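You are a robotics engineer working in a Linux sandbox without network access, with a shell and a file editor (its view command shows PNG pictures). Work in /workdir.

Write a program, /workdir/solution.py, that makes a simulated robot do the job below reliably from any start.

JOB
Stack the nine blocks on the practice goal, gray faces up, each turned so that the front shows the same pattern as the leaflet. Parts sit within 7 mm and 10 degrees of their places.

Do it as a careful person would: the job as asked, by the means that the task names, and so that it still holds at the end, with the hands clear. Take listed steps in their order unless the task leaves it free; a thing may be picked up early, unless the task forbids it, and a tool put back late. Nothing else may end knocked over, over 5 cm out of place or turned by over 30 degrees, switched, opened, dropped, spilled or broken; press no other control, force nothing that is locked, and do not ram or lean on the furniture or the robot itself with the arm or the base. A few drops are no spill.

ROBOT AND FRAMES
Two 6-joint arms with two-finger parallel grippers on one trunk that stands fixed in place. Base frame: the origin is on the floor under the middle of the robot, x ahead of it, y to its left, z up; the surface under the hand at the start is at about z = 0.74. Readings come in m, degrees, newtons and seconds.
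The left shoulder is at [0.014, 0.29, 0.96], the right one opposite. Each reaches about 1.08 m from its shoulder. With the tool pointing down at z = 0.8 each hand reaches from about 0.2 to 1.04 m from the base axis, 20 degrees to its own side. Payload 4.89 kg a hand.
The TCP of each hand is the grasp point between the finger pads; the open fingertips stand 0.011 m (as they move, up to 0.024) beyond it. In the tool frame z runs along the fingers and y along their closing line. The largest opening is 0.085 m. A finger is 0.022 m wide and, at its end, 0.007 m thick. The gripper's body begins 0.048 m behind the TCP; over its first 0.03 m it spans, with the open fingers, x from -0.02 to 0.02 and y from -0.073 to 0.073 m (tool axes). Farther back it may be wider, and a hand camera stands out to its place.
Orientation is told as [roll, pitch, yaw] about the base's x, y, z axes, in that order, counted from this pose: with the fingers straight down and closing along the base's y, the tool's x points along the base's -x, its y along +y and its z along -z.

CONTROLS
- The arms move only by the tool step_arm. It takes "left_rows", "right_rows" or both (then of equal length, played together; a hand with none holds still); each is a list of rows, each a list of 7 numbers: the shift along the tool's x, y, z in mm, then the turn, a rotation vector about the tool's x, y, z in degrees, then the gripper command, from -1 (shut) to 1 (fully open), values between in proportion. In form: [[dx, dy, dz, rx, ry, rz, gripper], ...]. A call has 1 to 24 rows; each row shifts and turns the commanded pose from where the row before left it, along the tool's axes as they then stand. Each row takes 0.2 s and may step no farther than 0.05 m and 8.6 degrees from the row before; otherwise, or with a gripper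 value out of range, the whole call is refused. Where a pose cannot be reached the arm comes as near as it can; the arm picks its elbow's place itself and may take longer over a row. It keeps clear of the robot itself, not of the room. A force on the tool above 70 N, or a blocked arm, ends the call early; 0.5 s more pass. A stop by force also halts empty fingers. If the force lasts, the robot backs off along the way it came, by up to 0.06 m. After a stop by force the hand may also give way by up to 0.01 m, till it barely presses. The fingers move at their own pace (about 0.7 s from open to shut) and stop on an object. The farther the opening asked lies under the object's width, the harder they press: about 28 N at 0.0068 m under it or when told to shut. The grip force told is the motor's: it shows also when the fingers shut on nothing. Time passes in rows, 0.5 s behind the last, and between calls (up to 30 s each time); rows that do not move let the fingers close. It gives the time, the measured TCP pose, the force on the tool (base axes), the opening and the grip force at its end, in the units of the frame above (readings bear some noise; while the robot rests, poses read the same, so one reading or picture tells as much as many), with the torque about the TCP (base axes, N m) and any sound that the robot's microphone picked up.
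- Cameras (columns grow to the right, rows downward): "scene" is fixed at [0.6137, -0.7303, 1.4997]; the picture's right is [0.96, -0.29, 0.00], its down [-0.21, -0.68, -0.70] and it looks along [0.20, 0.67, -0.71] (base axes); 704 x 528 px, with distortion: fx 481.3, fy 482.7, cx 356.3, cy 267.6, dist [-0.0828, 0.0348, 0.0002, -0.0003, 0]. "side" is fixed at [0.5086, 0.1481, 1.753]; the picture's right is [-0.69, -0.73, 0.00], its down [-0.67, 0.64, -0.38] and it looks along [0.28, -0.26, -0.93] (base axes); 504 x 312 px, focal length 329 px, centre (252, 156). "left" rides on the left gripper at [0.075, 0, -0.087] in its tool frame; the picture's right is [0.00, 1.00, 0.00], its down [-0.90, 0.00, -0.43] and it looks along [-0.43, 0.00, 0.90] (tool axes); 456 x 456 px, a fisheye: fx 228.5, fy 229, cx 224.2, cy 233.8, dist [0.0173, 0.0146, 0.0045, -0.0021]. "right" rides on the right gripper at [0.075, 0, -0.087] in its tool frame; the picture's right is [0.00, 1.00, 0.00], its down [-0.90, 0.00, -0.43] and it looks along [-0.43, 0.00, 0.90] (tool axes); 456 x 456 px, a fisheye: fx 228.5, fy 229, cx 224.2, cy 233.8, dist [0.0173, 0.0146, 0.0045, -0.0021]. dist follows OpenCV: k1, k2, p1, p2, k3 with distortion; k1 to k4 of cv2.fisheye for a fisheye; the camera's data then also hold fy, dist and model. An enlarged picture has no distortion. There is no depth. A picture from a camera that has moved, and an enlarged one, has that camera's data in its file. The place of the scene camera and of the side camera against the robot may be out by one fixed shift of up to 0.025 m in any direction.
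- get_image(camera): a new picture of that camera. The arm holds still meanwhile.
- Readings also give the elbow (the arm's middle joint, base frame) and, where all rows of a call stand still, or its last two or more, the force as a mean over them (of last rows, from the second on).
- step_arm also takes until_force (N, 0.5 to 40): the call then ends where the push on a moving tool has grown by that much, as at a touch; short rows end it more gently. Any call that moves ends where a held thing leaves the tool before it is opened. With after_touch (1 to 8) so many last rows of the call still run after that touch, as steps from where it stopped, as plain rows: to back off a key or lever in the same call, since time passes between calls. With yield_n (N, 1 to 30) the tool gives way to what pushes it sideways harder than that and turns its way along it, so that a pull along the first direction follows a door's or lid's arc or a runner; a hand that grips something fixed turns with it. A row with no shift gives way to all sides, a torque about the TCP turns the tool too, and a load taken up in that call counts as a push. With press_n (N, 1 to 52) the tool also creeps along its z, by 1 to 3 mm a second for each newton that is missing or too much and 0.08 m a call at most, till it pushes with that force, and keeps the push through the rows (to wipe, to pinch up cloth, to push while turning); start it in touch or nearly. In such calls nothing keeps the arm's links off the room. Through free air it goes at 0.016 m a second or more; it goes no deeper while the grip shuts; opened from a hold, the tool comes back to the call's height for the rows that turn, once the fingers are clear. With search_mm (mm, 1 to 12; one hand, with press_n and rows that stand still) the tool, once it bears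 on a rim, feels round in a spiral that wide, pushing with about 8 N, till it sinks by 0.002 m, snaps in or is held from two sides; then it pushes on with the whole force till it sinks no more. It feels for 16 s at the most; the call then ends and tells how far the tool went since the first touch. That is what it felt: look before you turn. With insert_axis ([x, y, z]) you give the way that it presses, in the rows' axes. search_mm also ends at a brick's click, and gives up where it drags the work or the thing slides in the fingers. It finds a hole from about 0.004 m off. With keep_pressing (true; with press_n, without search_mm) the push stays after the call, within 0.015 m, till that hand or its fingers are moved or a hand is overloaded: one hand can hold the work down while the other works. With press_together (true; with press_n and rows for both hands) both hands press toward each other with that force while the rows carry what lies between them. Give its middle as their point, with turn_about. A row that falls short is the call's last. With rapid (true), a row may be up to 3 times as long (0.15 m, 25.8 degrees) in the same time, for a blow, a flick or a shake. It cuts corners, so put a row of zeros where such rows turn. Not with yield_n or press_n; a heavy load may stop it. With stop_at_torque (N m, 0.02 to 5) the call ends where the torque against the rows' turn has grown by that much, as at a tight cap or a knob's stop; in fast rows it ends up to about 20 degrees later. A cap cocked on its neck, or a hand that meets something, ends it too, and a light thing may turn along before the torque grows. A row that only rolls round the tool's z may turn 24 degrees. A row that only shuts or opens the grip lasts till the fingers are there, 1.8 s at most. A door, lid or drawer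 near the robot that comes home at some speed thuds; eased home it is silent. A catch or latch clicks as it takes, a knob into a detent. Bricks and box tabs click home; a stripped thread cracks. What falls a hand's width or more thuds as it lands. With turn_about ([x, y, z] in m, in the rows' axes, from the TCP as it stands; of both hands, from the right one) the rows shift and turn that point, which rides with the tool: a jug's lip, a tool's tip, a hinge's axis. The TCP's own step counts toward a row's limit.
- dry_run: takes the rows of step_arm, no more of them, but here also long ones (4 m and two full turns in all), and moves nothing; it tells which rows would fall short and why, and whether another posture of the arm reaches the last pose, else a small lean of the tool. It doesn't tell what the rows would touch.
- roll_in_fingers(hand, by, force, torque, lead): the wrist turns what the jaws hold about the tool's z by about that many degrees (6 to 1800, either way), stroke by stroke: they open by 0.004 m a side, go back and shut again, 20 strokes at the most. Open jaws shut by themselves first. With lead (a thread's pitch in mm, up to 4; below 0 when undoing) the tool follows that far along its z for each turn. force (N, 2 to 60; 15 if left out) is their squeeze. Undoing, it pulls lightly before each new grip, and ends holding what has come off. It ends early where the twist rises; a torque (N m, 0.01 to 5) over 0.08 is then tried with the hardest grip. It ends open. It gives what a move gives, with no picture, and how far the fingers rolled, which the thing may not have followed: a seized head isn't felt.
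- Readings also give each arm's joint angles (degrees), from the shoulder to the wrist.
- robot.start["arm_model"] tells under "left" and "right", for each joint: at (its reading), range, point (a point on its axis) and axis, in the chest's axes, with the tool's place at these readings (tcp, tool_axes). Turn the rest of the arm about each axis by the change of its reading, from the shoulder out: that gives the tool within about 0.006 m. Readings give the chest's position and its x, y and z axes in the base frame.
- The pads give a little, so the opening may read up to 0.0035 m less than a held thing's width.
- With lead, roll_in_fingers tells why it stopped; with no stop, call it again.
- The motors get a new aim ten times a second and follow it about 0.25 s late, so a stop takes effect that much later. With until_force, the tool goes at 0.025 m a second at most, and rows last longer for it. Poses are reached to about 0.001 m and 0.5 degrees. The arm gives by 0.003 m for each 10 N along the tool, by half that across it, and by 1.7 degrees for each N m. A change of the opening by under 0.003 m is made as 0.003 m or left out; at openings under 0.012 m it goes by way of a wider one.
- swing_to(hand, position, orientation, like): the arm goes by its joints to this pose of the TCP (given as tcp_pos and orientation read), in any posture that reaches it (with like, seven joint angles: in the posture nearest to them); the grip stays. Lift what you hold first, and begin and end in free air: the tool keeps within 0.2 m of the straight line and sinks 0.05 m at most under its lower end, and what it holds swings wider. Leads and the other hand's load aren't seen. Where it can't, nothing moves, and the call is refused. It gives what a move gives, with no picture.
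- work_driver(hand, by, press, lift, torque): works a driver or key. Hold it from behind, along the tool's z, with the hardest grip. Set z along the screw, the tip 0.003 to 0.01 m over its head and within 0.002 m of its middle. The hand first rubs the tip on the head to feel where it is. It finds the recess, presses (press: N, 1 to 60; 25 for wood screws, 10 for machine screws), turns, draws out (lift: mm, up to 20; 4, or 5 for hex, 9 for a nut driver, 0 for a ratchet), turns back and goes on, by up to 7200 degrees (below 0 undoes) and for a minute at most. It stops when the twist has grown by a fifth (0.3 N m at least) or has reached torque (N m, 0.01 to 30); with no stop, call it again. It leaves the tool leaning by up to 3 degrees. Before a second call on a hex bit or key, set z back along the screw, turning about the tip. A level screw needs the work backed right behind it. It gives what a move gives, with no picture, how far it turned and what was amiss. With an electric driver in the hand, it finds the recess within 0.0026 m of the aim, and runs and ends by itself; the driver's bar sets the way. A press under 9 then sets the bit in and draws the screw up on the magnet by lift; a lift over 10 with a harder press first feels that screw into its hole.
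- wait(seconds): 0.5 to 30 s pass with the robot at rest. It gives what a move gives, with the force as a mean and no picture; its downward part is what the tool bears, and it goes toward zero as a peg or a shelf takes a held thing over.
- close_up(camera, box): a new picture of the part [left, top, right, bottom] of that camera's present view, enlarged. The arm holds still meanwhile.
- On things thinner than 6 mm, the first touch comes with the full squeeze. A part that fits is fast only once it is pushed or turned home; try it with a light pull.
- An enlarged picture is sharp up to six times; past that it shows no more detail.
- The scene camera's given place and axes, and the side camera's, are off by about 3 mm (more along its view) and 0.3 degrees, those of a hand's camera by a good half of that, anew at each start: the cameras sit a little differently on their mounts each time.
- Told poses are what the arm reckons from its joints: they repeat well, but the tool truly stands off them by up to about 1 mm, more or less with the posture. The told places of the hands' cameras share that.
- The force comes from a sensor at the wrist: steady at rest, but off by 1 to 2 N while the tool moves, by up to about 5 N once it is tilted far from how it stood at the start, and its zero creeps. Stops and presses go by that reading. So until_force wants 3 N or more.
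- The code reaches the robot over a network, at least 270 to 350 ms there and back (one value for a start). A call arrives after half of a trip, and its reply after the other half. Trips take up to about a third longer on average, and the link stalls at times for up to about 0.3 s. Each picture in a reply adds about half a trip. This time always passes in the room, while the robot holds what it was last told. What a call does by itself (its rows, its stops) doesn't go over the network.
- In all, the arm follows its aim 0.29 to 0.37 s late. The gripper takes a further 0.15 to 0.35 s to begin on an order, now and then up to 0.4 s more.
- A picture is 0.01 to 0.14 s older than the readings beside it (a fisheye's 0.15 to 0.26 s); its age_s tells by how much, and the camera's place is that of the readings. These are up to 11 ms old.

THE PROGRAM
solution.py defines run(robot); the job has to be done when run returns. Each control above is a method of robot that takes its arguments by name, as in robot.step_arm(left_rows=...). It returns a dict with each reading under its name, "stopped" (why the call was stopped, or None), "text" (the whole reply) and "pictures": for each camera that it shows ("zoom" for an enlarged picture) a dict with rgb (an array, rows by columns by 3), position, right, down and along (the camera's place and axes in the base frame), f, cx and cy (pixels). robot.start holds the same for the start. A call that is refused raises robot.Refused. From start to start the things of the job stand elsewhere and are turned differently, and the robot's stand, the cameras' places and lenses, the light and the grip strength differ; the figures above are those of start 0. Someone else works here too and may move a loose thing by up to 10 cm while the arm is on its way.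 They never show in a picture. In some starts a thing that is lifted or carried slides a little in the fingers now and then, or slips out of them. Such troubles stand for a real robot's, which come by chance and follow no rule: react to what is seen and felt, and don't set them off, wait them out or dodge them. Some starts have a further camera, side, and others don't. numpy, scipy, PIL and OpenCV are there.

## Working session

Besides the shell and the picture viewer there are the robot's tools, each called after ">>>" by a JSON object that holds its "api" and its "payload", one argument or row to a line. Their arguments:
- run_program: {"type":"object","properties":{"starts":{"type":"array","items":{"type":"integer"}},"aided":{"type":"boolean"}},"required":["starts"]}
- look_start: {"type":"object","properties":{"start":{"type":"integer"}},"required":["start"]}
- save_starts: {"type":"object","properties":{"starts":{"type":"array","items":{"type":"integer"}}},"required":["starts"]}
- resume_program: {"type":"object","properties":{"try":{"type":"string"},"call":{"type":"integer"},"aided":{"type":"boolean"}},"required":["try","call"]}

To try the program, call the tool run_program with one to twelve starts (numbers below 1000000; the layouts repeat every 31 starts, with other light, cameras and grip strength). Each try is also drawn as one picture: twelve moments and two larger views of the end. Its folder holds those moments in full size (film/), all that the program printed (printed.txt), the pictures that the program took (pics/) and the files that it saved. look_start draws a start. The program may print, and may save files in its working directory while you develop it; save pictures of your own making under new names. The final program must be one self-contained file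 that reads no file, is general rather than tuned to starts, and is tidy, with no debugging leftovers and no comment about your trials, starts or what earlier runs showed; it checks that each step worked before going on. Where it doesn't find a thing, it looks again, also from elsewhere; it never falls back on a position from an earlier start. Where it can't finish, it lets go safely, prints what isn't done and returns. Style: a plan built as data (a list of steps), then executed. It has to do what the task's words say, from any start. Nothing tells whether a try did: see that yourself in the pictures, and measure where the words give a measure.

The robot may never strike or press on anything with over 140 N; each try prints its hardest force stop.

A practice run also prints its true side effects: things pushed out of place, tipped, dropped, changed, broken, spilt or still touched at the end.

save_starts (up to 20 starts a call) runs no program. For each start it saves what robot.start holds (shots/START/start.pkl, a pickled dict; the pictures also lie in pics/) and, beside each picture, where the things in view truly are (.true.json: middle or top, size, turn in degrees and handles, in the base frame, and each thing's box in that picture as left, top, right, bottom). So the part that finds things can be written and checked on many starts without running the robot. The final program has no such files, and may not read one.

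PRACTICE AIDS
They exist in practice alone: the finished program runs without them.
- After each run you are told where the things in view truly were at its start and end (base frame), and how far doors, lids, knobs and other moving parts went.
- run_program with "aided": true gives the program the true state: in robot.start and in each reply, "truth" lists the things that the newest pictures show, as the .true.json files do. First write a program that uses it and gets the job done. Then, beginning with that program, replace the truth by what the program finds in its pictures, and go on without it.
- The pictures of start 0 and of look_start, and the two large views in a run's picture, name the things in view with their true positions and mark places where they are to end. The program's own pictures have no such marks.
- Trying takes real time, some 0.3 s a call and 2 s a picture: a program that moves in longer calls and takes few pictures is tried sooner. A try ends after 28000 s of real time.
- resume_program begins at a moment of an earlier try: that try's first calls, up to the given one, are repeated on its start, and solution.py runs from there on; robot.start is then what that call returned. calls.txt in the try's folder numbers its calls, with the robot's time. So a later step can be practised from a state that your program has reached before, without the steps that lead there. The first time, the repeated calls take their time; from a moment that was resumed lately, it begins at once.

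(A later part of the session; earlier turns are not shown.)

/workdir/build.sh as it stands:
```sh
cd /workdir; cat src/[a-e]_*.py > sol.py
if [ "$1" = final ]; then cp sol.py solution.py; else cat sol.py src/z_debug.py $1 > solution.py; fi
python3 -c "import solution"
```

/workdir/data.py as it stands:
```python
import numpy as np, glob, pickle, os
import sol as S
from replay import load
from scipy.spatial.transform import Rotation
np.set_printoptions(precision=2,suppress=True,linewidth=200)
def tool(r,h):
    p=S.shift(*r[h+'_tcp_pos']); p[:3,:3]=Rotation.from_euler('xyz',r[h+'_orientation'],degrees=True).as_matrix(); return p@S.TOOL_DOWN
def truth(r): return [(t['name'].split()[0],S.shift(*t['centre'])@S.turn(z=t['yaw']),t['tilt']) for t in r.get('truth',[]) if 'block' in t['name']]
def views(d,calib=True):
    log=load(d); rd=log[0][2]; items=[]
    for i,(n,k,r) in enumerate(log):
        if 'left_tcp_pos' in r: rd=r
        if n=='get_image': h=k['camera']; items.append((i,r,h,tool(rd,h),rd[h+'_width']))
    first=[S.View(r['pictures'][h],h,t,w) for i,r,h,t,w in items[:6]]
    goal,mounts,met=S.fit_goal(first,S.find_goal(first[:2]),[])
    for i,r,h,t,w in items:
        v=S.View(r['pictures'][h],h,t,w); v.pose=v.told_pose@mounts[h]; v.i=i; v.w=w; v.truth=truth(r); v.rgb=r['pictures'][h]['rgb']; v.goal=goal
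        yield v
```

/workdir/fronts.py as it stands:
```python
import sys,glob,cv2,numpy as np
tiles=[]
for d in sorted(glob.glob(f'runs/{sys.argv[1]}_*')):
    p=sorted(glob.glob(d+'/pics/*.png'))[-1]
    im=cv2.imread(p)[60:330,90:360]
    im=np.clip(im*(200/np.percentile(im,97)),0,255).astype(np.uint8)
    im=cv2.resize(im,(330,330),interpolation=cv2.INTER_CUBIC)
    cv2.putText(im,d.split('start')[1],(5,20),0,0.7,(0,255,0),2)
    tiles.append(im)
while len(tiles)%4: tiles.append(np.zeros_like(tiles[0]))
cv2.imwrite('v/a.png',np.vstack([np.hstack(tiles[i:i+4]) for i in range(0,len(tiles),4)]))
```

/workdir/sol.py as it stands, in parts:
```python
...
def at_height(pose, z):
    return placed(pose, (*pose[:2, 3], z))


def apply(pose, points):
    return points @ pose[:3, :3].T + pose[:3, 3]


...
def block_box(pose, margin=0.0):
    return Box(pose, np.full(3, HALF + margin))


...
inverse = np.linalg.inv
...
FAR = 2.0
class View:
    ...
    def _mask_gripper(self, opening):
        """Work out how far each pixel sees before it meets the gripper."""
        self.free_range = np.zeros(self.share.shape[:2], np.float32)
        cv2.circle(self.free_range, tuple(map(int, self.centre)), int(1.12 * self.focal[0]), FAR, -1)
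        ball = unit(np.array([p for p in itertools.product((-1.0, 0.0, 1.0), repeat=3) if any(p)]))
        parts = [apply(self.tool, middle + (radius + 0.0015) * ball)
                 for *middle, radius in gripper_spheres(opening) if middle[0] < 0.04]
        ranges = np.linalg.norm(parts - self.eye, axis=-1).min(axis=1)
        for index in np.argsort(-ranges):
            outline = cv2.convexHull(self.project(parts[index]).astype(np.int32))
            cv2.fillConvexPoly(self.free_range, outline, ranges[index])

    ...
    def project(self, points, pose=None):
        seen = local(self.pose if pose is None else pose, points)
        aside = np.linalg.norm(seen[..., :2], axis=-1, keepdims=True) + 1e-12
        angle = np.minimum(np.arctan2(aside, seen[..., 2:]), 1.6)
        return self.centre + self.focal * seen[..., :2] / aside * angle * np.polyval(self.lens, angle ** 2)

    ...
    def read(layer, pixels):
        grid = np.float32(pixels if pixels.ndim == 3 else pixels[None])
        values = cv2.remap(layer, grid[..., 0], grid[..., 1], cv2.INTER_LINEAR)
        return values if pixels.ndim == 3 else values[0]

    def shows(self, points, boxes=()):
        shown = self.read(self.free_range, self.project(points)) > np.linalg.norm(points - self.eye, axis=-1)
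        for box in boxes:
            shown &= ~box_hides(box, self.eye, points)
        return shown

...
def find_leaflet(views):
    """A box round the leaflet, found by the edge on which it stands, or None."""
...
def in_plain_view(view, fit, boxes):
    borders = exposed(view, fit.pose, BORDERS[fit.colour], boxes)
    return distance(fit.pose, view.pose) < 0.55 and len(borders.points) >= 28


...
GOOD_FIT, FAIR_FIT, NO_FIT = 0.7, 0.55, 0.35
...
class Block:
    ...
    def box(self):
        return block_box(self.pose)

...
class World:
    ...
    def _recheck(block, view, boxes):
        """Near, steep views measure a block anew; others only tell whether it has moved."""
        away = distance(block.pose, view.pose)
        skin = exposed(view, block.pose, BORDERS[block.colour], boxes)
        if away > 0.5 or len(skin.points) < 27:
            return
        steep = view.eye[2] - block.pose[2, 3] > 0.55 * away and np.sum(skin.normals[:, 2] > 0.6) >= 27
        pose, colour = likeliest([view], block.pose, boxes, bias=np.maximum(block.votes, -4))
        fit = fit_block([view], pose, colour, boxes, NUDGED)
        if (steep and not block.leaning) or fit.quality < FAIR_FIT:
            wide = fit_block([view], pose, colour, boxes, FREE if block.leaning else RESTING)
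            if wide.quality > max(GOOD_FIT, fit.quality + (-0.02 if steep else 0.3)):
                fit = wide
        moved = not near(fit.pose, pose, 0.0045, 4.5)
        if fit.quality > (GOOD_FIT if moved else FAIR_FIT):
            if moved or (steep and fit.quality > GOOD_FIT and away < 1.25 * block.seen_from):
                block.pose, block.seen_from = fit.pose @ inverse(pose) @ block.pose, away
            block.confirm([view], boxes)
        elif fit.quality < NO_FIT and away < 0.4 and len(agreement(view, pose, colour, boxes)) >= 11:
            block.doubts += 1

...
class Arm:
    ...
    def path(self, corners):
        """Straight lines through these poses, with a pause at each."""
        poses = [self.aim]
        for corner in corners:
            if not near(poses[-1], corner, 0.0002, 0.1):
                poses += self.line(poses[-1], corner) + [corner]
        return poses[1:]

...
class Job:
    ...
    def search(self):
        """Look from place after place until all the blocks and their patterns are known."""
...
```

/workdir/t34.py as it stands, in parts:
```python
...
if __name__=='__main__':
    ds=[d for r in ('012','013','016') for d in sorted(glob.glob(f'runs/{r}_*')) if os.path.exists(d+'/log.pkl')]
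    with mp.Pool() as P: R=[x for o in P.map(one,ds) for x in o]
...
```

View /workdir/v/a.png

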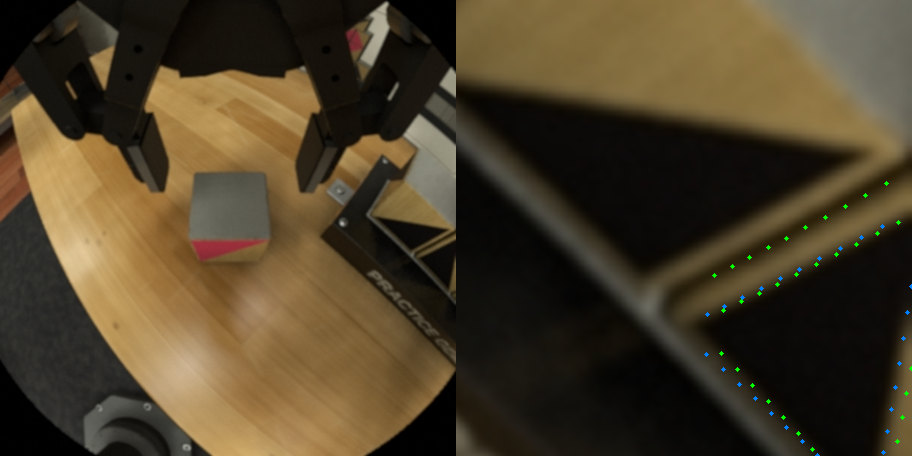

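```bash
cd /workdir && python3 - <<'E'
p='src/c_world.py'; s=open(p).read()
a="if wide.quality > max(GOOD_FIT, fit.quality + (-0.02 if steep else 0.3)):"
assert s.count(a)==1
s=s.replace(a,"if wide.quality > max(GOOD_FIT, fit.quality + (-0.02 if steep else 0.3)) and in_plain_view(view, wide, boxes):")
s=s.replace("            if wide.quality > max(GOOD_FIT, fit.quality + (-0.02 if steep else 0.3)) and in_plain_view(view, wide, boxes):",
"            needed = max(GOOD_FIT, fit.quality + (-0.02 if steep else 0.3))\n            if wide.quality > needed and in_plain_view(view, wide, boxes):")
a="                block.pose, block.seen_from = fit.pose @ inverse(pose) @ block.pose, away\n"
assert s.count(a)==1
s=s.replace(a,"""                measured = fit.pose @ inverse(pose) @ block.pose
                block.pose = measured if block.leaning else at_height(measured, block.pose[2, 3])
                block.seen_from = away
""")
open(p,'w').write(s)
E
sh build.sh && awk 'length>120' sol.py
export OMP_NUM_THREADS=1
(for s in 109 102 110 112; do timeout 250 python3 replay.py runs/016_start$s > v/r$s.txt; done) & (for s in 106 111 113 117; do timeout 250 python3 replay.py runs/016_start$s > v/r$s.txt; done); wait
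for s in 102 106 109 110 111 112 113 117; do echo $s; grep -E "^(goal|replay|Stopped|Trace)" v/r$s.txt; done; sh short.sh v/r109.txt | grep -A3 "^\[185"
```

```text
102
goal (815.3,-50.3,770.0 yaw -0.3 tilt 0.0) {'moves': 12, 'set_down fail': 3, 'travelfail': 2, 'slides': 2} cpu 88
106
goal (815.5,-0.1,770.0 yaw 0.1 tilt 0.0) {'moves': 12, 'slides': 1, 'travelfail': 2, 'set_down fail': 2} cpu 70
109
goal (814.8,-1.2,770.0 yaw -0.0 tilt 0.0) {'moves': 15, 'slides': 4, 'travelfail': 2, 'set_down fail': 1, 'still_there fail': 1, 'pick fail': 2} cpu 95
replay ends at 230
110
goal (815.1,-49.6,770.0 yaw -0.1 tilt 0.0) {'moves': 9} cpu 45
111
goal (815.1,-149.8,770.0 yaw -0.1 tilt 0.0) {'moves': 11} cpu 69
112
goal (814.8,-100.2,770.0 yaw -0.2 tilt 0.0) {'moves': 12, 'slides': 2, 'set_down fail': 3, 'travelfail': 2} cpu 66
113
goal (815.1,-50.1,770.0 yaw 0.0 tilt 0.0) {'moves': 10, 'still_there fail': 1, 'pick fail': 1} cpu 62
117
goal (864.8,-50.1,770.0 yaw -0.1 tilt 0.0) {'moves': 11, 'travelfail': 1, 'set_down fail': 1} cpu 53
replay ends at 199
[185 461s] result [-0 -0 0. ] 0.5
[185 461s] MOVE pink (814,24,897 yaw 0) left tool -90) -> (690,-0,765 yaw 45) -45
[196 491s] grasp [ 2 -0 48.6] change [ 2 -0 43.1] 9 q 0.01 0.89
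[203 504s] result [ 0 -1. 0. ] 0.8
[203 504s] MOVE pink (814,25,846 yaw -90) right tool 89) -> (690,100,765 yaw -135) 45
```

```bash
cd /workdir && cat > t37.py <<'E'
from data import *
import cv2,re,itertools
best={}
for d in sorted(glob.glob('runs/0*_start*')):
    if os.path.exists(d+'/log.pkl') and int(d[5:8])>=5: best.setdefault(int(re.search(r'start(\d+)',d)[1])%31,[]).append(d)
tiles=[]
for L in range(31):
    im=np.zeros((210,190,3),np.uint8)
    for d in best.get(L,[])[::-1]:
        try:
            V=list(itertools.islice(views(d),30)); box=S.find_leaflet(V[:6])
            y,z=np.meshgrid(np.linspace(0.075,-0.055,190),np.linspace(0.0,-0.145,210))
            P=S.apply(box.pose,np.dstack([np.full_like(y,-0.02),y,z]))
        except Exception as e: continue
        def score(v):
            c=v.project(P[[0,0,-1,-1],[0,-1,-1,0]]); return cv2.contourArea(np.float32(c))*v.shows(P[::10,::10].reshape(-1,3),[S.block_box(q) for _,q,_ in v.truth]).mean()**8
        v=max(V,key=score); im=v.read(v.rgb,v.project(P))[...,::-1].copy(); break
    tiles.append(cv2.putText(im,str(L),(2,16),0,0.6,(0,160,0),2))
tiles.append(np.zeros_like(im))
cv2.imwrite('v/a.png',np.vstack([np.hstack(tiles[i:i+8]) for i in range(0,32,8)]))
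E
timeout 500 python3 t37.py
```

```text
(no output)
```

View /workdir/v/a.png

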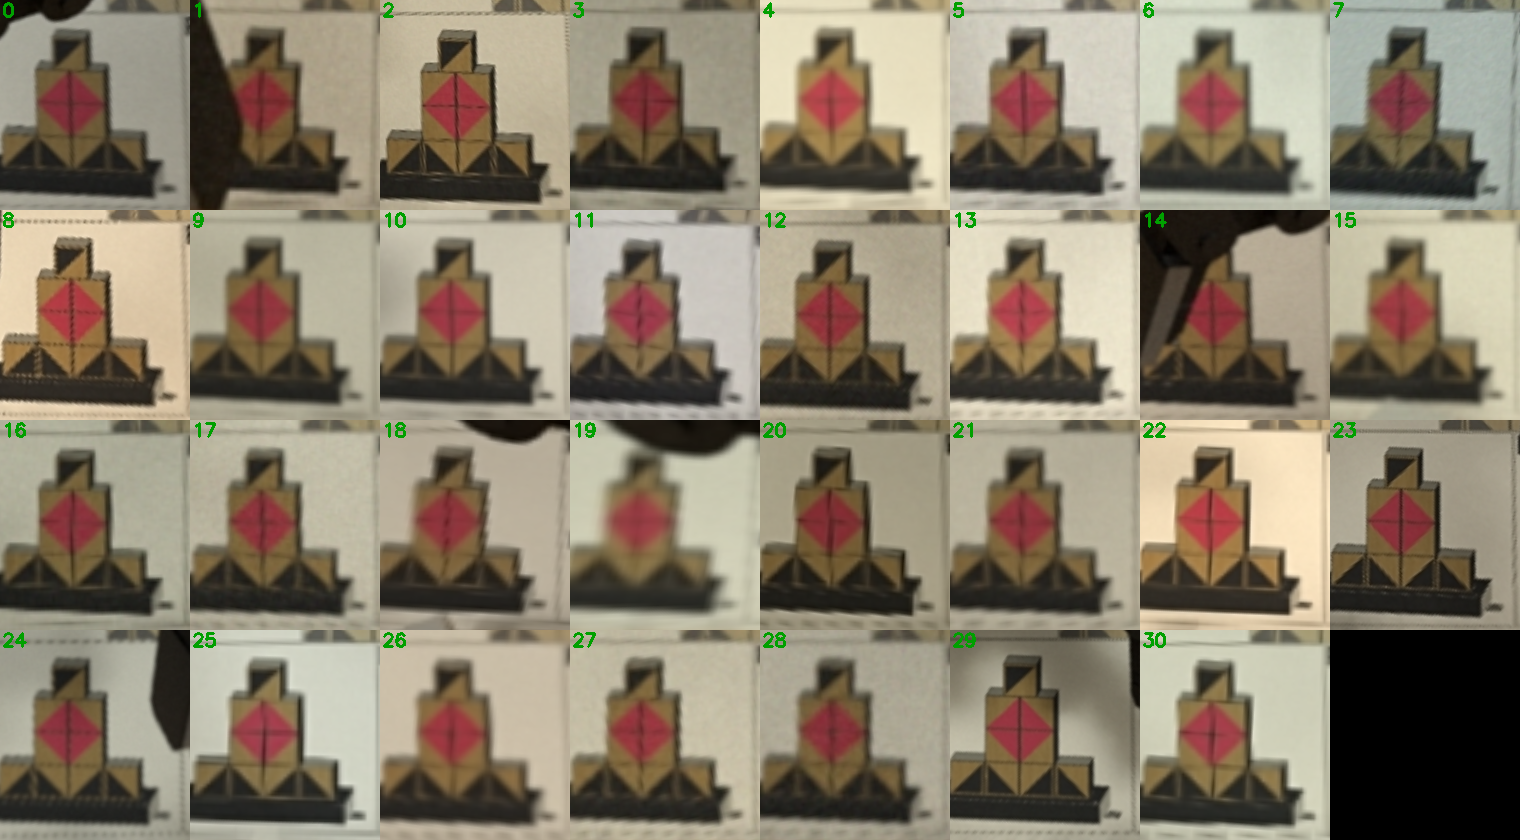

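```bash
cd /workdir && for s in 112 117; do echo == $s; diff <(grep -v "result\|final" runs/016_start$s/dbg.txt) <(grep "^\[" v/r$s.txt | grep -v "result\|final") | tail -9 | cut -c1-200; done
python3 - <<'E'
p='src/b_vision.py'; s=open(p).read()
a="""        cv2.circle(self.free_range, tuple(map(int, self.centre)), int(1.12 * self.focal[0]), FAR, -1)
"""
assert s.count(a)==1
s=s.replace(a,a+"""        cv2.rectangle(self.free_range, (0, 0), self.free_range.shape[::-1], 0, 10)      # too near the frame to judge
""")
open(p,'w').write(s)
E
sh build.sh && awk 'length>120' sol.py; export OMP_NUM_THREADS=1; timeout 400 python3 t34.py; timeout 150 python3 replay.py runs/016_start109 > v/r109.txt;  sh short.sh v/r109.txt | grep -A2 "^\[185"
```

```text
== 112
17,18c17,18
< [106 266s] MOVE pink (725.9,93.4,765.2 yaw 41.5 tilt 0.0) right tool 0.2 yaw 41.5 tilt 0.0) -> (814.7,-126.6,846.2 yaw 89.8 tilt 0.0) 1.2 yaw 89.8 tilt 0.0)
< [122 301s] MOVE pink (836.6,-436.2,765.3 yaw 45.6 tilt 0.0) right tool 0.3 yaw 45.6 tilt 0.0) -> (814.9,-73.8,897.0 yaw -0.2 tilt 0.0) 2.0 yaw -0.2 tilt 0.0)
---
> [106 266s] MOVE pink (725.8,93.5,765.4 yaw 41.5 tilt 0.0) right tool 0.4 yaw 41.5 tilt 0.0) -> (814.7,-126.6,846.2 yaw 89.8 tilt 0.0) 1.2 yaw 89.8 tilt 0.0)
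> [122 301s] MOVE pink (836.6,-436.2,765.4 yaw 45.6 tilt 0.0) right tool 0.4 yaw 45.6 tilt 0.0) -> (814.9,-73.8,897.0 yaw -0.2 tilt 0.0) 2.0 yaw -0.2 tilt 0.0)
23a24,25
> [138 338s]   travel failed right (816.9,-112.2,974.7 yaw -174.9 tilt 0.1) (814.9,-74.0,966.3 yaw -179.9 tilt 0.2)
> [138 338s]    set_down failed
== 117
< [155 364s] MOVE pink (809.6,-239.5,765.4 yaw -90.2 tilt 0.0) right tool .2 yaw -0.2 tilt 15.0) -> (864.8,-76.5,897.0 yaw 179.9 tilt 0.0) 8 yaw -90.1 tilt 15.0)
---
> [155 364s] MOVE pink (809.6,-239.5,765.4 yaw -90.1 tilt 0.0) right tool .2 yaw -0.1 tilt 15.0) -> (864.8,-76.5,897.0 yaw 179.9 tilt 0.0) 8 yaw -90.1 tilt 15.0)
21c21,23
< [209 486s] goal (864.8,-50.1,770.0 yaw -0.1 tilt 0.0) [array([ 1.2,  0.5, -1.4]), array([ 1.2,  0.5, -1.7])] (1067.0,327.3,863.2 yaw -4.5 tilt 27.0)
---
> [197 464s]   travel failed right (861.6,-51.5,1014.9 yaw 179.8 tilt 14.7) (862.3,-50.7,1017.5 yaw 179.7 tilt 14.7)
> [197 464s]    set_down failed
> [198 466s] goal (864.8,-50.1,770.0 yaw -0.1 tilt 0.0) [array([ 1.2,  0.5, -1.4]), array([ 1.2,  0.5, -1.7])] (1067.0,327.3,863.2 yaw -4.5 tilt 27.0)
2530
0 0.13 113 mm [0.7  1.44 1.79 2.5 ] deg [0.2  0.7  1.08 1.4 ] confirmed 1.0 doubt 0.0
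0.13 0.18 602 mm [0.5 1.2 1.6 2.1] deg [0.1 0.6 0.9 1.6] confirmed 0.998 doubt 0.0
0.18 0.22 567 mm [0.  1.3 1.8 2.8] deg [0.   0.7  1.03 1.4 ] confirmed 1.0 doubt 0.0
0.22 0.3 980 mm [0. 0. 0. 0.] deg [0. 0. 0. 0.] confirmed 0.999 doubt 0.0
0.3 0.4 260 mm [0. 0. 0. 0.] deg [0. 0. 0. 0.] confirmed 0.985 doubt 0.0
0.4 0.5 8 mm [0. 0. 0. 0.] deg [0. 0. 0. 0.] confirmed 1.0 doubt 0.0
[185 461s] result [-0 -0 0. ] 0.5
[185 461s] MOVE black (879,435,765 yaw 97) left tool 7 tilt 15) -> (814,-1,947 yaw 90) -0 tilt 15
[187 473s] travel failed left (814,23,966 yaw 89) (877,434,834 yaw -172 tilt 15)
[188 473s] pick failed
```

```bash
cd /workdir && sh build.sh final && cp solution.py v/final_017.py && grep -nE "truth|pickle|open\(|dbg|faulthandler|start [0-9]|trial" solution.py; md5sum solution.py
```

```text
34d861dec5a4b2d211281d79d867b356  solution.py
```

>>> {"api": "run_program", "payload": {
  "starts": [118,119,120,121,122,123,124,125,126,127,128,129],
  "aided": false
}}

```text
start 118: the program ran to its end; ended at 468 s after 181 calls; force stops 0; side effects: none; picture: runs/017_start118/film.png
truly, at the start (base frame, m): black practice block middle [0.806, 0.428, 0.765], turned -103.0 degrees; black practice block middle [0.728, -0.164, 0.765], turned -6.0 degrees; black practice block middle [0.662, -0.262, 0.765], turned 64.0 degrees; black practice block middle [0.95, 0.239, 0.765], turned 103.0 degrees; pink practice block middle [0.832, 0.188, 0.765], turned 140.0 degrees; pink practice block middle [0.639, 0.155, 0.765], turned -79.0 degrees; pink practice block middle [0.886, -0.299, 0.765], turned 73.0 degrees; pink practice block middle [0.655, 0.257, 0.765], turned -174.0 degrees; black practice block middle [0.96, -0.102, 0.765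], turned -31.0 degrees
truly, at the end (base frame, m): black practice block middle [0.815, 0.08, 0.795], turned 0.0 degrees; black practice block middle [0.814, -0.027, 0.795], turned 0.0 degrees; black practice block middle [0.815, 0.026, 0.795], turned 180.0 degrees; black practice block middle [0.815, 0.0, 0.948], turned 90.0 degrees; pink practice block middle [0.814, -0.026, 0.846], turned 90.0 degrees; pink practice block middle [0.815, 0.026, 0.846], turned -90.0 degrees; pink practice block middle [0.815, -0.027, 0.897], turned 180.0 degrees; pink practice block middle [0.814, 0.026, 0.897], turned 0.0 degrees; black practice block middle [0.815, -0.081, 0.795], turned 180.0 degrees
Done: find the goal and the leaflet
Done: measure the goal and find the blocks
Done: row 1, place -0.5: black triangle lower left
Done: row 1, place +0.5: black triangle lower right
Done: row 1, place -1.5: black triangle lower right
Done: row 1, place +1.5: black triangle lower left
Done: row 2, place -0.5: pink triangle upper right
Done: row 2, place +0.5: pink triangle upper left
Done: row 3, place -0.5: pink triangle lower right
Done: row 3, place +0.5: pink triangle lower left
Done: row 4, place +0.0: black triangle upper left
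Done: check the front against the leaflet's pattern
Done: take the hands clear

start 119: the program ran to its end; ended at 659 s after 250 calls; force stops 0; side effects: none; picture: runs/017_start119/film.png
truly, at the start (base frame, m): black practice block middle [0.863, 0.287, 0.765], turned 178.0 degrees; black practice block middle [0.738, -0.183, 0.765], turned -161.0 degrees; black practice block middle [0.759, -0.452, 0.765], turned 177.0 degrees; black practice block middle [0.93, 0.118, 0.765], turned -176.0 degrees; pink practice block middle [0.915, 0.203, 0.765], turned -180.0 degrees; pink practice block middle [0.724, 0.025, 0.765], turned -93.0 degrees; pink practice block middle [1.017, -0.31, 0.765], turned 159.0 degrees; pink practice block middle [0.699, 0.112, 0.765], turned -74.0 degrees; black practice block middle [0.844, -0.31, 0.765], turned -30.0 degrees
truly, at the end (base frame, m): black practice block middle [0.866, -0.022, 0.795], turned 0.0 degrees; black practice block middle [0.866, -0.073, 0.795], turned 180.0 degrees; black practice block middle [0.866, -0.178, 0.795], turned 180.0 degrees; black practice block middle [0.865, -0.1, 0.948], turned 90.0 degrees; pink practice block middle [0.865, -0.073, 0.897], turned 0.0 degrees; pink practice block middle [0.867, -0.073, 0.846], turned -90.0 degrees; pink practice block middle [0.866, -0.126, 0.897], turned 179.0 degrees; pink practice block middle [0.865, -0.127, 0.846], turned 90.0 degrees; black practice block middle [0.866, -0.126, 0.795], turned -1.0 degrees
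Done: find the goal and the leaflet
Done: measure the goal and find the blocks
Done: row 1, place -0.5: black triangle lower left
Done: row 1, place +0.5: black triangle lower right
Done: row 1, place -1.5: black triangle lower right
Done: row 1, place +1.5: black triangle lower left
Done: row 2, place -0.5: pink triangle upper right
A pink block slipped out of the right hand.
Done: row 2, place +0.5: pink triangle upper left
Done: row 3, place -0.5: pink triangle lower right
Done: row 3, place +0.5: pink triangle lower left
A black block slipped out of the left hand.
Done: row 4, place +0.0: black triangle upper left
Done: check the front against the leaflet's pattern
Done: take the hands clear

start 120: the program ran to its end; ended at 464 s after 181 calls; force stops 0; side effects: none; picture: runs/017_start120/film.png
truly, at the start (base frame, m): black practice block middle [0.734, 0.415, 0.765], turned -38.0 degrees; black practice block middle [0.718, -0.215, 0.765], turned 35.0 degrees; black practice block middle [0.676, -0.382, 0.765], turned 112.0 degrees; black practice block middle [0.852, 0.188, 0.765], turned 154.0 degrees; pink practice block middle [0.867, 0.29, 0.765], turned 129.0 degrees; pink practice block middle [0.663, 0.152, 0.765], turned -45.0 degrees; pink practice block middle [0.801, -0.429, 0.765], turned 110.0 degrees; pink practice block middle [0.748, 0.25, 0.765], turned -80.0 degrees; black practice block middle [0.822, -0.318, 0.765], turned -129.0 degrees
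truly, at the end (base frame, m): black practice block middle [0.815, -0.05, 0.948], turned 90.0 degrees; black practice block middle [0.815, 0.029, 0.795], turned 0.0 degrees; black practice block middle [0.815, -0.128, 0.795], turned -180.0 degrees; black practice block middle [0.815, -0.024, 0.795], turned -180.0 degrees; pink practice block middle [0.816, -0.078, 0.897], turned -180.0 degrees; pink practice block middle [0.815, -0.024, 0.846], turned -90.0 degrees; pink practice block middle [0.815, -0.077, 0.846], turned 90.0 degrees; pink practice block middle [0.815, -0.023, 0.897], turned 0.0 degrees; black practice block middle [0.815, -0.076, 0.795], turned 0.0 degrees
Done: find the goal and the leaflet
Done: measure the goal and find the blocks
Done: row 1, place -0.5: black triangle lower left
Done: row 1, place +0.5: black triangle lower right
Done: row 1, place -1.5: black triangle lower right
Done: row 1, place +1.5: black triangle lower left
Done: row 2, place -0.5: pink triangle upper right
Done: row 2, place +0.5: pink triangle upper left
Done: row 3, place -0.5: pink triangle lower right
Done: row 3, place +0.5: pink triangle lower left
Done: row 4, place +0.0: black triangle upper left
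Done: check the front against the leaflet's pattern
Done: take the hands clear

start 121: the program ran to its end; ended at 470 s after 185 calls; force stops 0; side effects: none; picture: runs/017_start121/film.png
truly, at the start (base frame, m): black practice block middle [0.792, 0.327, 0.765], turned -91.0 degrees; black practice block middle [0.704, -0.278, 0.765], turned -8.0 degrees; black practice block middle [0.645, -0.37, 0.765], turned 118.0 degrees; black practice block middle [0.854, 0.124, 0.765], turned -173.0 degrees; pink practice block middle [0.9, 0.226, 0.765], turned 167.0 degrees; pink practice block middle [0.654, 0.043, 0.765], turned -101.0 degrees; pink practice block middle [0.785, -0.407, 0.765], turned 5.0 degrees; pink practice block middle [0.656, 0.182, 0.765], turned -139.0 degrees; black practice block middle [0.95, -0.206, 0.765], turned 7.0 degrees
truly, at the end (base frame, m): black practice block middle [0.815, -0.1, 0.948], turned 90.0 degrees; black practice block middle [0.815, -0.127, 0.795], turned 0.0 degrees; black practice block middle [0.814, -0.072, 0.795], turned -180.0 degrees; black practice block middle [0.815, -0.021, 0.795], turned 0.0 degrees; pink practice block middle [0.815, -0.127, 0.897], turned 179.0 degrees; pink practice block middle [0.815, -0.072, 0.846], turned -90.0 degrees; pink practice block middle [0.815, -0.126, 0.846], turned 90.0 degrees; pink practice block middle [0.815, -0.073, 0.897], turned 0.0 degrees; black practice block middle [0.815, -0.18, 0.795], turned 180.0 degrees
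Done: find the goal and the leaflet
Done: measure the goal and find the blocks
Done: row 1, place -0.5: black triangle lower left
Done: row 1, place +0.5: black triangle lower right
Done: row 1, place -1.5: black triangle lower right
Done: row 1, place +1.5: black triangle lower left
Done: row 2, place -0.5: pink triangle upper right
Done: row 2, place +0.5: pink triangle upper left
Done: row 3, place -0.5: pink triangle lower right
Done: row 3, place +0.5: pink triangle lower left
Done: row 4, place +0.0: black triangle upper left
Done: check the front against the leaflet's pattern
Done: take the hands clear

start 122: the program ran to its end; ended at 429 s after 178 calls; force stops 0; side effects: none; picture: runs/017_start122/film.png
truly, at the start (base frame, m): black practice block middle [0.763, 0.403, 0.765], turned -63.0 degrees; black practice block middle [0.711, -0.215, 0.765], turned 34.0 degrees; black practice block middle [0.798, -0.356, 0.765], turned 110.0 degrees; black practice block middle [0.923, 0.176, 0.765], turned -178.0 degrees; pink practice block middle [0.928, 0.291, 0.765], turned 175.0 degrees; pink practice block middle [0.73, 0.052, 0.765], turned -153.0 degrees; pink practice block middle [0.895, -0.443, 0.765], turned -160.0 degrees; pink practice block middle [0.74, 0.207, 0.765], turned 88.0 degrees; black practice block middle [0.853, -0.235, 0.765], turned 117.0 degrees
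truly, at the end (base frame, m): black practice block middle [0.866, 0.029, 0.795], turned 0.0 degrees; black practice block middle [0.865, -0.128, 0.795], turned 180.0 degrees; black practice block middle [0.866, -0.05, 0.948], turned 90.0 degrees; black practice block middle [0.866, -0.024, 0.795], turned -180.0 degrees; pink practice block middle [0.865, -0.076, 0.897], turned 180.0 degrees; pink practice block middle [0.865, -0.024, 0.846], turned -90.0 degrees; pink practice block middle [0.865, -0.077, 0.846], turned 90.0 degrees; pink practice block middle [0.866, -0.023, 0.897], turned 0.0 degrees; black practice block middle [0.866, -0.076, 0.795], turned 0.0 degrees
Done: find the goal and the leaflet
Done: measure the goal and find the blocks
Done: row 1, place -0.5: black triangle lower left
Done: row 1, place +0.5: black triangle lower right
Done: row 1, place -1.5: black triangle lower right
Done: row 1, place +1.5: black triangle lower left
Done: row 2, place -0.5: pink triangle upper right
Done: row 2, place +0.5: pink triangle upper left
Done: row 3, place -0.5: pink triangle lower right
Done: row 3, place +0.5: pink triangle lower left
Done: row 4, place +0.0: black triangle upper left
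Done: check the front against the leaflet's pattern
Done: take the hands clear

start 123: the program ran to its end; ended at 473 s after 183 calls; force stops 0; side effects: none; picture: runs/017_start123/film.png
truly, at the start (base frame, m): black practice block middle [0.822, 0.412, 0.765], turned 76.0 degrees; black practice block middle [0.68, -0.22, 0.765], turned 102.0 degrees; black practice block middle [0.77, -0.434, 0.765], turned -95.0 degrees; black practice block middle [0.935, 0.226, 0.765], turned 92.0 degrees; pink practice block middle [0.84, 0.228, 0.765], turned -167.0 degrees; pink practice block middle [0.685, 0.08, 0.765], turned 52.0 degrees; pink practice block middle [0.756, -0.268, 0.765], turned 85.0 degrees; pink practice block middle [0.749, 0.293, 0.765], turned -112.0 degrees; black practice block middle [0.92, -0.289, 0.765], turned 6.0 degrees
truly, at the end (base frame, m): black practice block middle [0.815, -0.05, 0.948], turned 90.0 degrees; black practice block middle [0.815, -0.024, 0.795], turned 180.0 degrees; black practice block middle [0.816, -0.076, 0.795], turned 0.0 degrees; black practice block middle [0.815, 0.029, 0.795], turned 0.0 degrees; pink practice block middle [0.816, -0.024, 0.897], turned 0.0 degrees; pink practice block middle [0.815, -0.023, 0.846], turned -90.0 degrees; pink practice block middle [0.815, -0.077, 0.846], turned 90.0 degrees; pink practice block middle [0.814, -0.076, 0.897], turned 180.0 degrees; black practice block middle [0.815, -0.129, 0.795], turned -180.0 degrees
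Done: find the goal and the leaflet
Done: measure the goal and find the blocks
Done: row 1, place -0.5: black triangle lower left
Done: row 1, place +0.5: black triangle lower right
Done: row 1, place -1.5: black triangle lower right
Done: row 1, place +1.5: black triangle lower left
Done: row 2, place -0.5: pink triangle upper right
Done: row 2, place +0.5: pink triangle upper left
Done: row 3, place -0.5: pink triangle lower right
Done: row 3, place +0.5: pink triangle lower left
Done: row 4, place +0.0: black triangle upper left
Done: check the front against the leaflet's pattern
Done: take the hands clear

start 124: the program ran to its end; ended at 564 s after 220 calls; force stops 0; side effects: none; picture: runs/017_start124/film.png
truly, at the start (base frame, m): black practice block middle [0.891, 0.296, 0.765], turned -103.0 degrees; black practice block middle [0.694, -0.209, 0.765], turned 36.0 degrees; black practice block middle [0.754, -0.425, 0.765], turned -49.0 degrees; black practice block middle [0.864, 0.094, 0.765], turned 170.0 degrees; pink practice block middle [0.87, 0.175, 0.765], turned 152.0 degrees; pink practice block middle [0.703, 0.124, 0.765], turned 28.0 degrees; pink practice block middle [0.972, -0.337, 0.765], turned -14.0 degrees; pink practice block middle [0.709, 0.215, 0.765], turned -132.0 degrees; black practice block middle [0.884, -0.354, 0.765], turned -13.0 degrees
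truly, at the end (base frame, m): black practice block middle [0.815, -0.1, 0.948], turned 90.0 degrees; black practice block middle [0.815, -0.074, 0.795], turned -180.0 degrees; black practice block middle [0.815, -0.127, 0.795], turned 0.0 degrees; black practice block middle [0.816, -0.02, 0.795], turned 0.0 degrees; pink practice block middle [0.816, -0.073, 0.897], turned 0.0 degrees; pink practice block middle [0.815, -0.074, 0.846], turned -90.0 degrees; pink practice block middle [0.815, -0.127, 0.846], turned 90.0 degrees; pink practice block middle [0.814, -0.127, 0.897], turned -180.0 degrees; black practice block middle [0.815, -0.18, 0.795], turned 180.0 degrees
Done: find the goal and the leaflet
Done: measure the goal and find the blocks
Done: row 1, place -0.5: black triangle lower left
Done: row 1, place +0.5: black triangle lower right
Done: row 1, place -1.5: black triangle lower right
Done: row 1, place +1.5: black triangle lower left
A pink block slipped out of the right hand.
Done: row 2, place -0.5: pink triangle upper right
Done: row 2, place +0.5: pink triangle upper left
A pink block slipped out of the left hand.
Done: row 3, place -0.5: pink triangle lower right
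Done: row 3, place +0.5: pink triangle lower left
A black block slipped out of the left hand.
Done: row 4, place +0.0: black triangle upper left
Done: check the front against the leaflet's pattern
Done: take the hands clear

start 125: the program ran to its end; ended at 455 s after 179 calls; force stops 0; side effects: none; picture: runs/017_start125/film.png
truly, at the start (base frame, m): black practice block middle [0.736, 0.463, 0.765], turned -60.0 degrees; black practice block middle [0.644, -0.072, 0.765], turned -85.0 degrees; black practice block middle [0.724, -0.155, 0.765], turned 106.0 degrees; black practice block middle [0.821, 0.262, 0.765], turned -143.0 degrees; pink practice block middle [0.911, 0.357, 0.765], turned -172.0 degrees; pink practice block middle [0.698, 0.165, 0.765], turned -153.0 degrees; pink practice block middle [0.722, -0.276, 0.765], turned -128.0 degrees; pink practice block middle [0.676, 0.32, 0.765], turned -106.0 degrees; black practice block middle [0.832, -0.192, 0.765], turned 8.0 degrees
truly, at the end (base frame, m): black practice block middle [0.815, 0.05, 0.948], turned 90.0 degrees; black practice block middle [0.814, 0.025, 0.795], turned 0.0 degrees; black practice block middle [0.815, 0.128, 0.795], turned 0.0 degrees; black practice block middle [0.814, 0.076, 0.795], turned -180.0 degrees; pink practice block middle [0.814, 0.023, 0.846], turned 90.0 degrees; pink practice block middle [0.815, 0.076, 0.846], turned -90.0 degrees; pink practice block middle [0.815, 0.023, 0.897], turned 180.0 degrees; pink practice block middle [0.815, 0.076, 0.897], turned 0.0 degrees; black practice block middle [0.815, -0.028, 0.795], turned -180.0 degrees
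Done: find the goal and the leaflet
Done: measure the goal and find the blocks
Done: row 1, place -0.5: black triangle lower left
Done: row 1, place +0.5: black triangle lower right
Done: row 1, place -1.5: black triangle lower right
Done: row 1, place +1.5: black triangle lower left
Done: row 2, place -0.5: pink triangle upper right
Done: row 2, place +0.5: pink triangle upper left
Done: row 3, place -0.5: pink triangle lower right
Done: row 3, place +0.5: pink triangle lower left
Done: row 4, place +0.0: black triangle upper left
Done: check the front against the leaflet's pattern
Done: take the hands clear

start 126: the program ran to its end; ended at 436 s after 178 calls; force stops 0; side effects: none; picture: runs/017_start126/film.png
truly, at the start (base frame, m): black practice block middle [0.724, 0.274, 0.765], turned -72.0 degrees; black practice block middle [0.681, -0.181, 0.765], turned -20.0 degrees; black practice block middle [0.73, -0.278, 0.765], turned 54.0 degrees; black practice block middle [0.942, 0.242, 0.765], turned 37.0 degrees; pink practice block middle [0.942, 0.371, 0.765], turned 24.0 degrees; pink practice block middle [0.855, 0.211, 0.765], turned 163.0 degrees; pink practice block middle [0.996, -0.351, 0.765], turned 117.0 degrees; pink practice block middle [0.83, 0.338, 0.765], turned 26.0 degrees; black practice block middle [0.845, -0.252, 0.765], turned 19.0 degrees
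truly, at the end (base frame, m): black practice block middle [0.866, 0.027, 0.795], turned 180.0 degrees; black practice block middle [0.866, -0.025, 0.795], turned 0.0 degrees; black practice block middle [0.866, 0.0, 0.948], turned 90.0 degrees; black practice block middle [0.865, 0.079, 0.795], turned 0.0 degrees; pink practice block middle [0.865, 0.027, 0.897], turned 0.0 degrees; pink practice block middle [0.865, 0.025, 0.846], turned -90.0 degrees; pink practice block middle [0.866, -0.025, 0.897], turned 180.0 degrees; pink practice block middle [0.865, -0.027, 0.846], turned 90.0 degrees; black practice block middle [0.865, -0.078, 0.795], turned 180.0 degrees
Done: find the goal and the leaflet
Done: measure the goal and find the blocks
Done: row 1, place -0.5: black triangle lower left
Done: row 1, place +0.5: black triangle lower right
Done: row 1, place -1.5: black triangle lower right
Done: row 1, place +1.5: black triangle lower left
Done: row 2, place -0.5: pink triangle upper right
Done: row 2, place +0.5: pink triangle upper left
Done: row 3, place -0.5: pink triangle lower right
Done: row 3, place +0.5: pink triangle lower left
Done: row 4, place +0.0: black triangle upper left
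Done: check the front against the leaflet's pattern
Done: take the hands clear

start 127: the program ran to its end; ended at 554 s after 216 calls; force stops 0; side effects: none; picture: runs/017_start127/film.png
truly, at the start (base frame, m): black practice block middle [0.714, 0.396, 0.765], turned -59.0 degrees; black practice block middle [0.777, -0.16, 0.765], turned 66.0 degrees; black practice block middle [0.684, -0.229, 0.765], turned 64.0 degrees; black practice block middle [0.993, 0.189, 0.765], turned -98.0 degrees; pink practice block middle [0.982, 0.329, 0.765], turned 170.0 degrees; pink practice block middle [0.725, 0.127, 0.765], turned 26.0 degrees; pink practice block middle [0.915, -0.315, 0.765], turned -168.0 degrees; pink practice block middle [0.677, 0.277, 0.765], turned -80.0 degrees; black practice block middle [0.827, -0.264, 0.765], turned 19.0 degrees
truly, at the end (base frame, m): black practice block middle [0.865, 0.027, 0.795], turned 180.0 degrees; black practice block middle [0.865, 0.079, 0.795], turned 0.0 degrees; black practice block middle [0.865, -0.026, 0.795], turned 0.0 degrees; black practice block middle [0.866, 0.0, 0.948], turned 90.0 degrees; pink practice block middle [0.865, -0.027, 0.846], turned 90.0 degrees; pink practice block middle [0.865, 0.026, 0.846], turned -90.0 degrees; pink practice block middle [0.865, -0.026, 0.897], turned 180.0 degrees; pink practice block middle [0.866, 0.026, 0.897], turned 0.0 degrees; black practice block middle [0.866, -0.079, 0.795], turned -180.0 degrees
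Done: find the goal and the leaflet
Done: measure the goal and find the blocks
Done: row 1, place -0.5: black triangle lower left
Done: row 1, place +0.5: black triangle lower right
A black block slipped out of the left hand.
Done: row 1, place -1.5: black triangle lower right
Done: row 1, place +1.5: black triangle lower left
Done: row 2, place -0.5: pink triangle upper right
Done: row 2, place +0.5: pink triangle upper left
Done: row 3, place -0.5: pink triangle lower right
Done: row 3, place +0.5: pink triangle lower left
Done: row 4, place +0.0: black triangle upper left
Done: check the front against the leaflet's pattern
Done: take the hands clear

start 128: the program ran to its end; ended at 528 s after 211 calls; force stops 0; side effects: none; picture: runs/017_start128/film.png
truly, at the start (base frame, m): black practice block middle [0.943, 0.479, 0.765], turned 173.0 degrees; black practice block middle [0.713, -0.236, 0.765], turned -162.0 degrees; black practice block middle [0.774, -0.339, 0.765], turned 10.0 degrees; black practice block middle [0.903, 0.183, 0.765], turned -157.0 degrees; pink practice block middle [0.919, 0.284, 0.765], turned 179.0 degrees; pink practice block middle [0.754, 0.027, 0.765], turned -94.0 degrees; pink practice block middle [0.903, -0.362, 0.765], turned 122.0 degrees; pink practice block middle [0.753, 0.171, 0.765], turned -129.0 degrees; black practice block middle [0.969, -0.176, 0.765], turned 176.0 degrees
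truly, at the end (base frame, m): black practice block middle [0.865, -0.13, 0.795], turned -180.0 degrees; black practice block middle [0.865, -0.024, 0.795], turned 180.0 degrees; black practice block middle [0.864, -0.077, 0.795], turned 0.0 degrees; black practice block middle [0.865, 0.029, 0.795], turned 0.0 degrees; pink practice block middle [0.866, -0.075, 0.897], turned -179.0 degrees; pink practice block middle [0.865, -0.023, 0.846], turned -90.0 degrees; pink practice block middle [0.865, -0.078, 0.846], turned 90.0 degrees; pink practice block middle [0.865, -0.023, 0.897], turned 0.0 degrees; black practice block middle [0.864, -0.05, 0.948], turned 90.0 degrees
Done: find the goal and the leaflet
Done: measure the goal and find the blocks
Done: row 1, place -0.5: black triangle lower left
Done: row 1, place +0.5: black triangle lower right
Done: row 1, place -1.5: black triangle lower right
Done: row 1, place +1.5: black triangle lower left
Done: row 2, place -0.5: pink triangle upper right
Done: row 2, place +0.5: pink triangle upper left
Done: row 3, place -0.5: pink triangle lower right
Done: row 3, place +0.5: pink triangle lower left
Done: row 4, place +0.0: black triangle upper left
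Done: check the front against the leaflet's pattern
Done: take the hands clear

start 129: the program ran to its end; ended at 461 s after 181 calls; force stops 0; side effects: none; picture: runs/017_start129/film.png
truly, at the start (base frame, m): black practice block middle [0.884, 0.498, 0.765], turned -27.0 degrees; black practice block middle [0.676, -0.09, 0.765], turned -127.0 degrees; black practice block middle [0.742, -0.264, 0.765], turned -146.0 degrees; black practice block middle [0.923, 0.185, 0.765], turned -29.0 degrees; pink practice block middle [0.921, 0.276, 0.765], turned -155.0 degrees; pink practice block middle [0.689, 0.143, 0.765], turned 49.0 degrees; pink practice block middle [0.881, -0.278, 0.765], turned 105.0 degrees; pink practice block middle [0.806, 0.306, 0.765], turned -59.0 degrees; black practice block middle [0.913, -0.182, 0.765], turned 94.0 degrees
truly, at the end (base frame, m): black practice block middle [0.814, 0.0, 0.948], turned 90.0 degrees; black practice block middle [0.815, 0.026, 0.795], turned 180.0 degrees; black practice block middle [0.815, -0.079, 0.795], turned 180.0 degrees; black practice block middle [0.815, 0.079, 0.795], turned 0.0 degrees; pink practice block middle [0.815, 0.026, 0.897], turned 0.0 degrees; pink practice block middle [0.816, -0.027, 0.846], turned 89.0 degrees; pink practice block middle [0.815, -0.028, 0.897], turned 180.0 degrees; pink practice block middle [0.814, 0.026, 0.846], turned -90.0 degrees; black practice block middle [0.816, -0.026, 0.795], turned 0.0 degrees
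Done: find the goal and the leaflet
Done: measure the goal and find the blocks
Done: row 1, place -0.5: black triangle lower left
Done: row 1, place +0.5: black triangle lower right
Done: row 1, place -1.5: black triangle lower right
Done: row 1, place +1.5: black triangle lower left
Done: row 2, place -0.5: pink triangle upper right
Done: row 2, place +0.5: pink triangle upper left
Done: row 3, place -0.5: pink triangle lower right
Done: row 3, place +0.5: pink triangle lower left
Done: row 4, place +0.0: black triangle upper left
Done: check the front against the leaflet's pattern
Done: take the hands clear
```

```bash
cd /workdir && md5sum solution.py v/final_017.py && sed -i 's/\[60:330,90:360\]/[110:380,90:360][::-1,::-1]/' fronts.py && python3 fronts.py 017 && grep -c slipped runs/017_*/printed.txt | tr '\n' ' '; grep -l "Not done" runs/017_*/printed.txt
```

```text
34d861dec5a4b2d211281d79d867b356  solution.py
34d861dec5a4b2d211281d79d867b356  v/final_017.py
runs/017_start118/printed.txt:0 runs/017_start119/printed.txt:2 runs/017_start120/printed.txt:0 runs/017_start121/printed.txt:0 runs/017_start122/printed.txt:0 runs/017_start123/printed.txt:0 runs/017_start124/printed.txt:3 runs/017_start125/printed.txt:0 runs/017_start126/printed.txt:0 runs/017_start127/printed.txt:1 runs/017_start128/printed.txt:0 runs/017_start129/printed.txt:0 
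```

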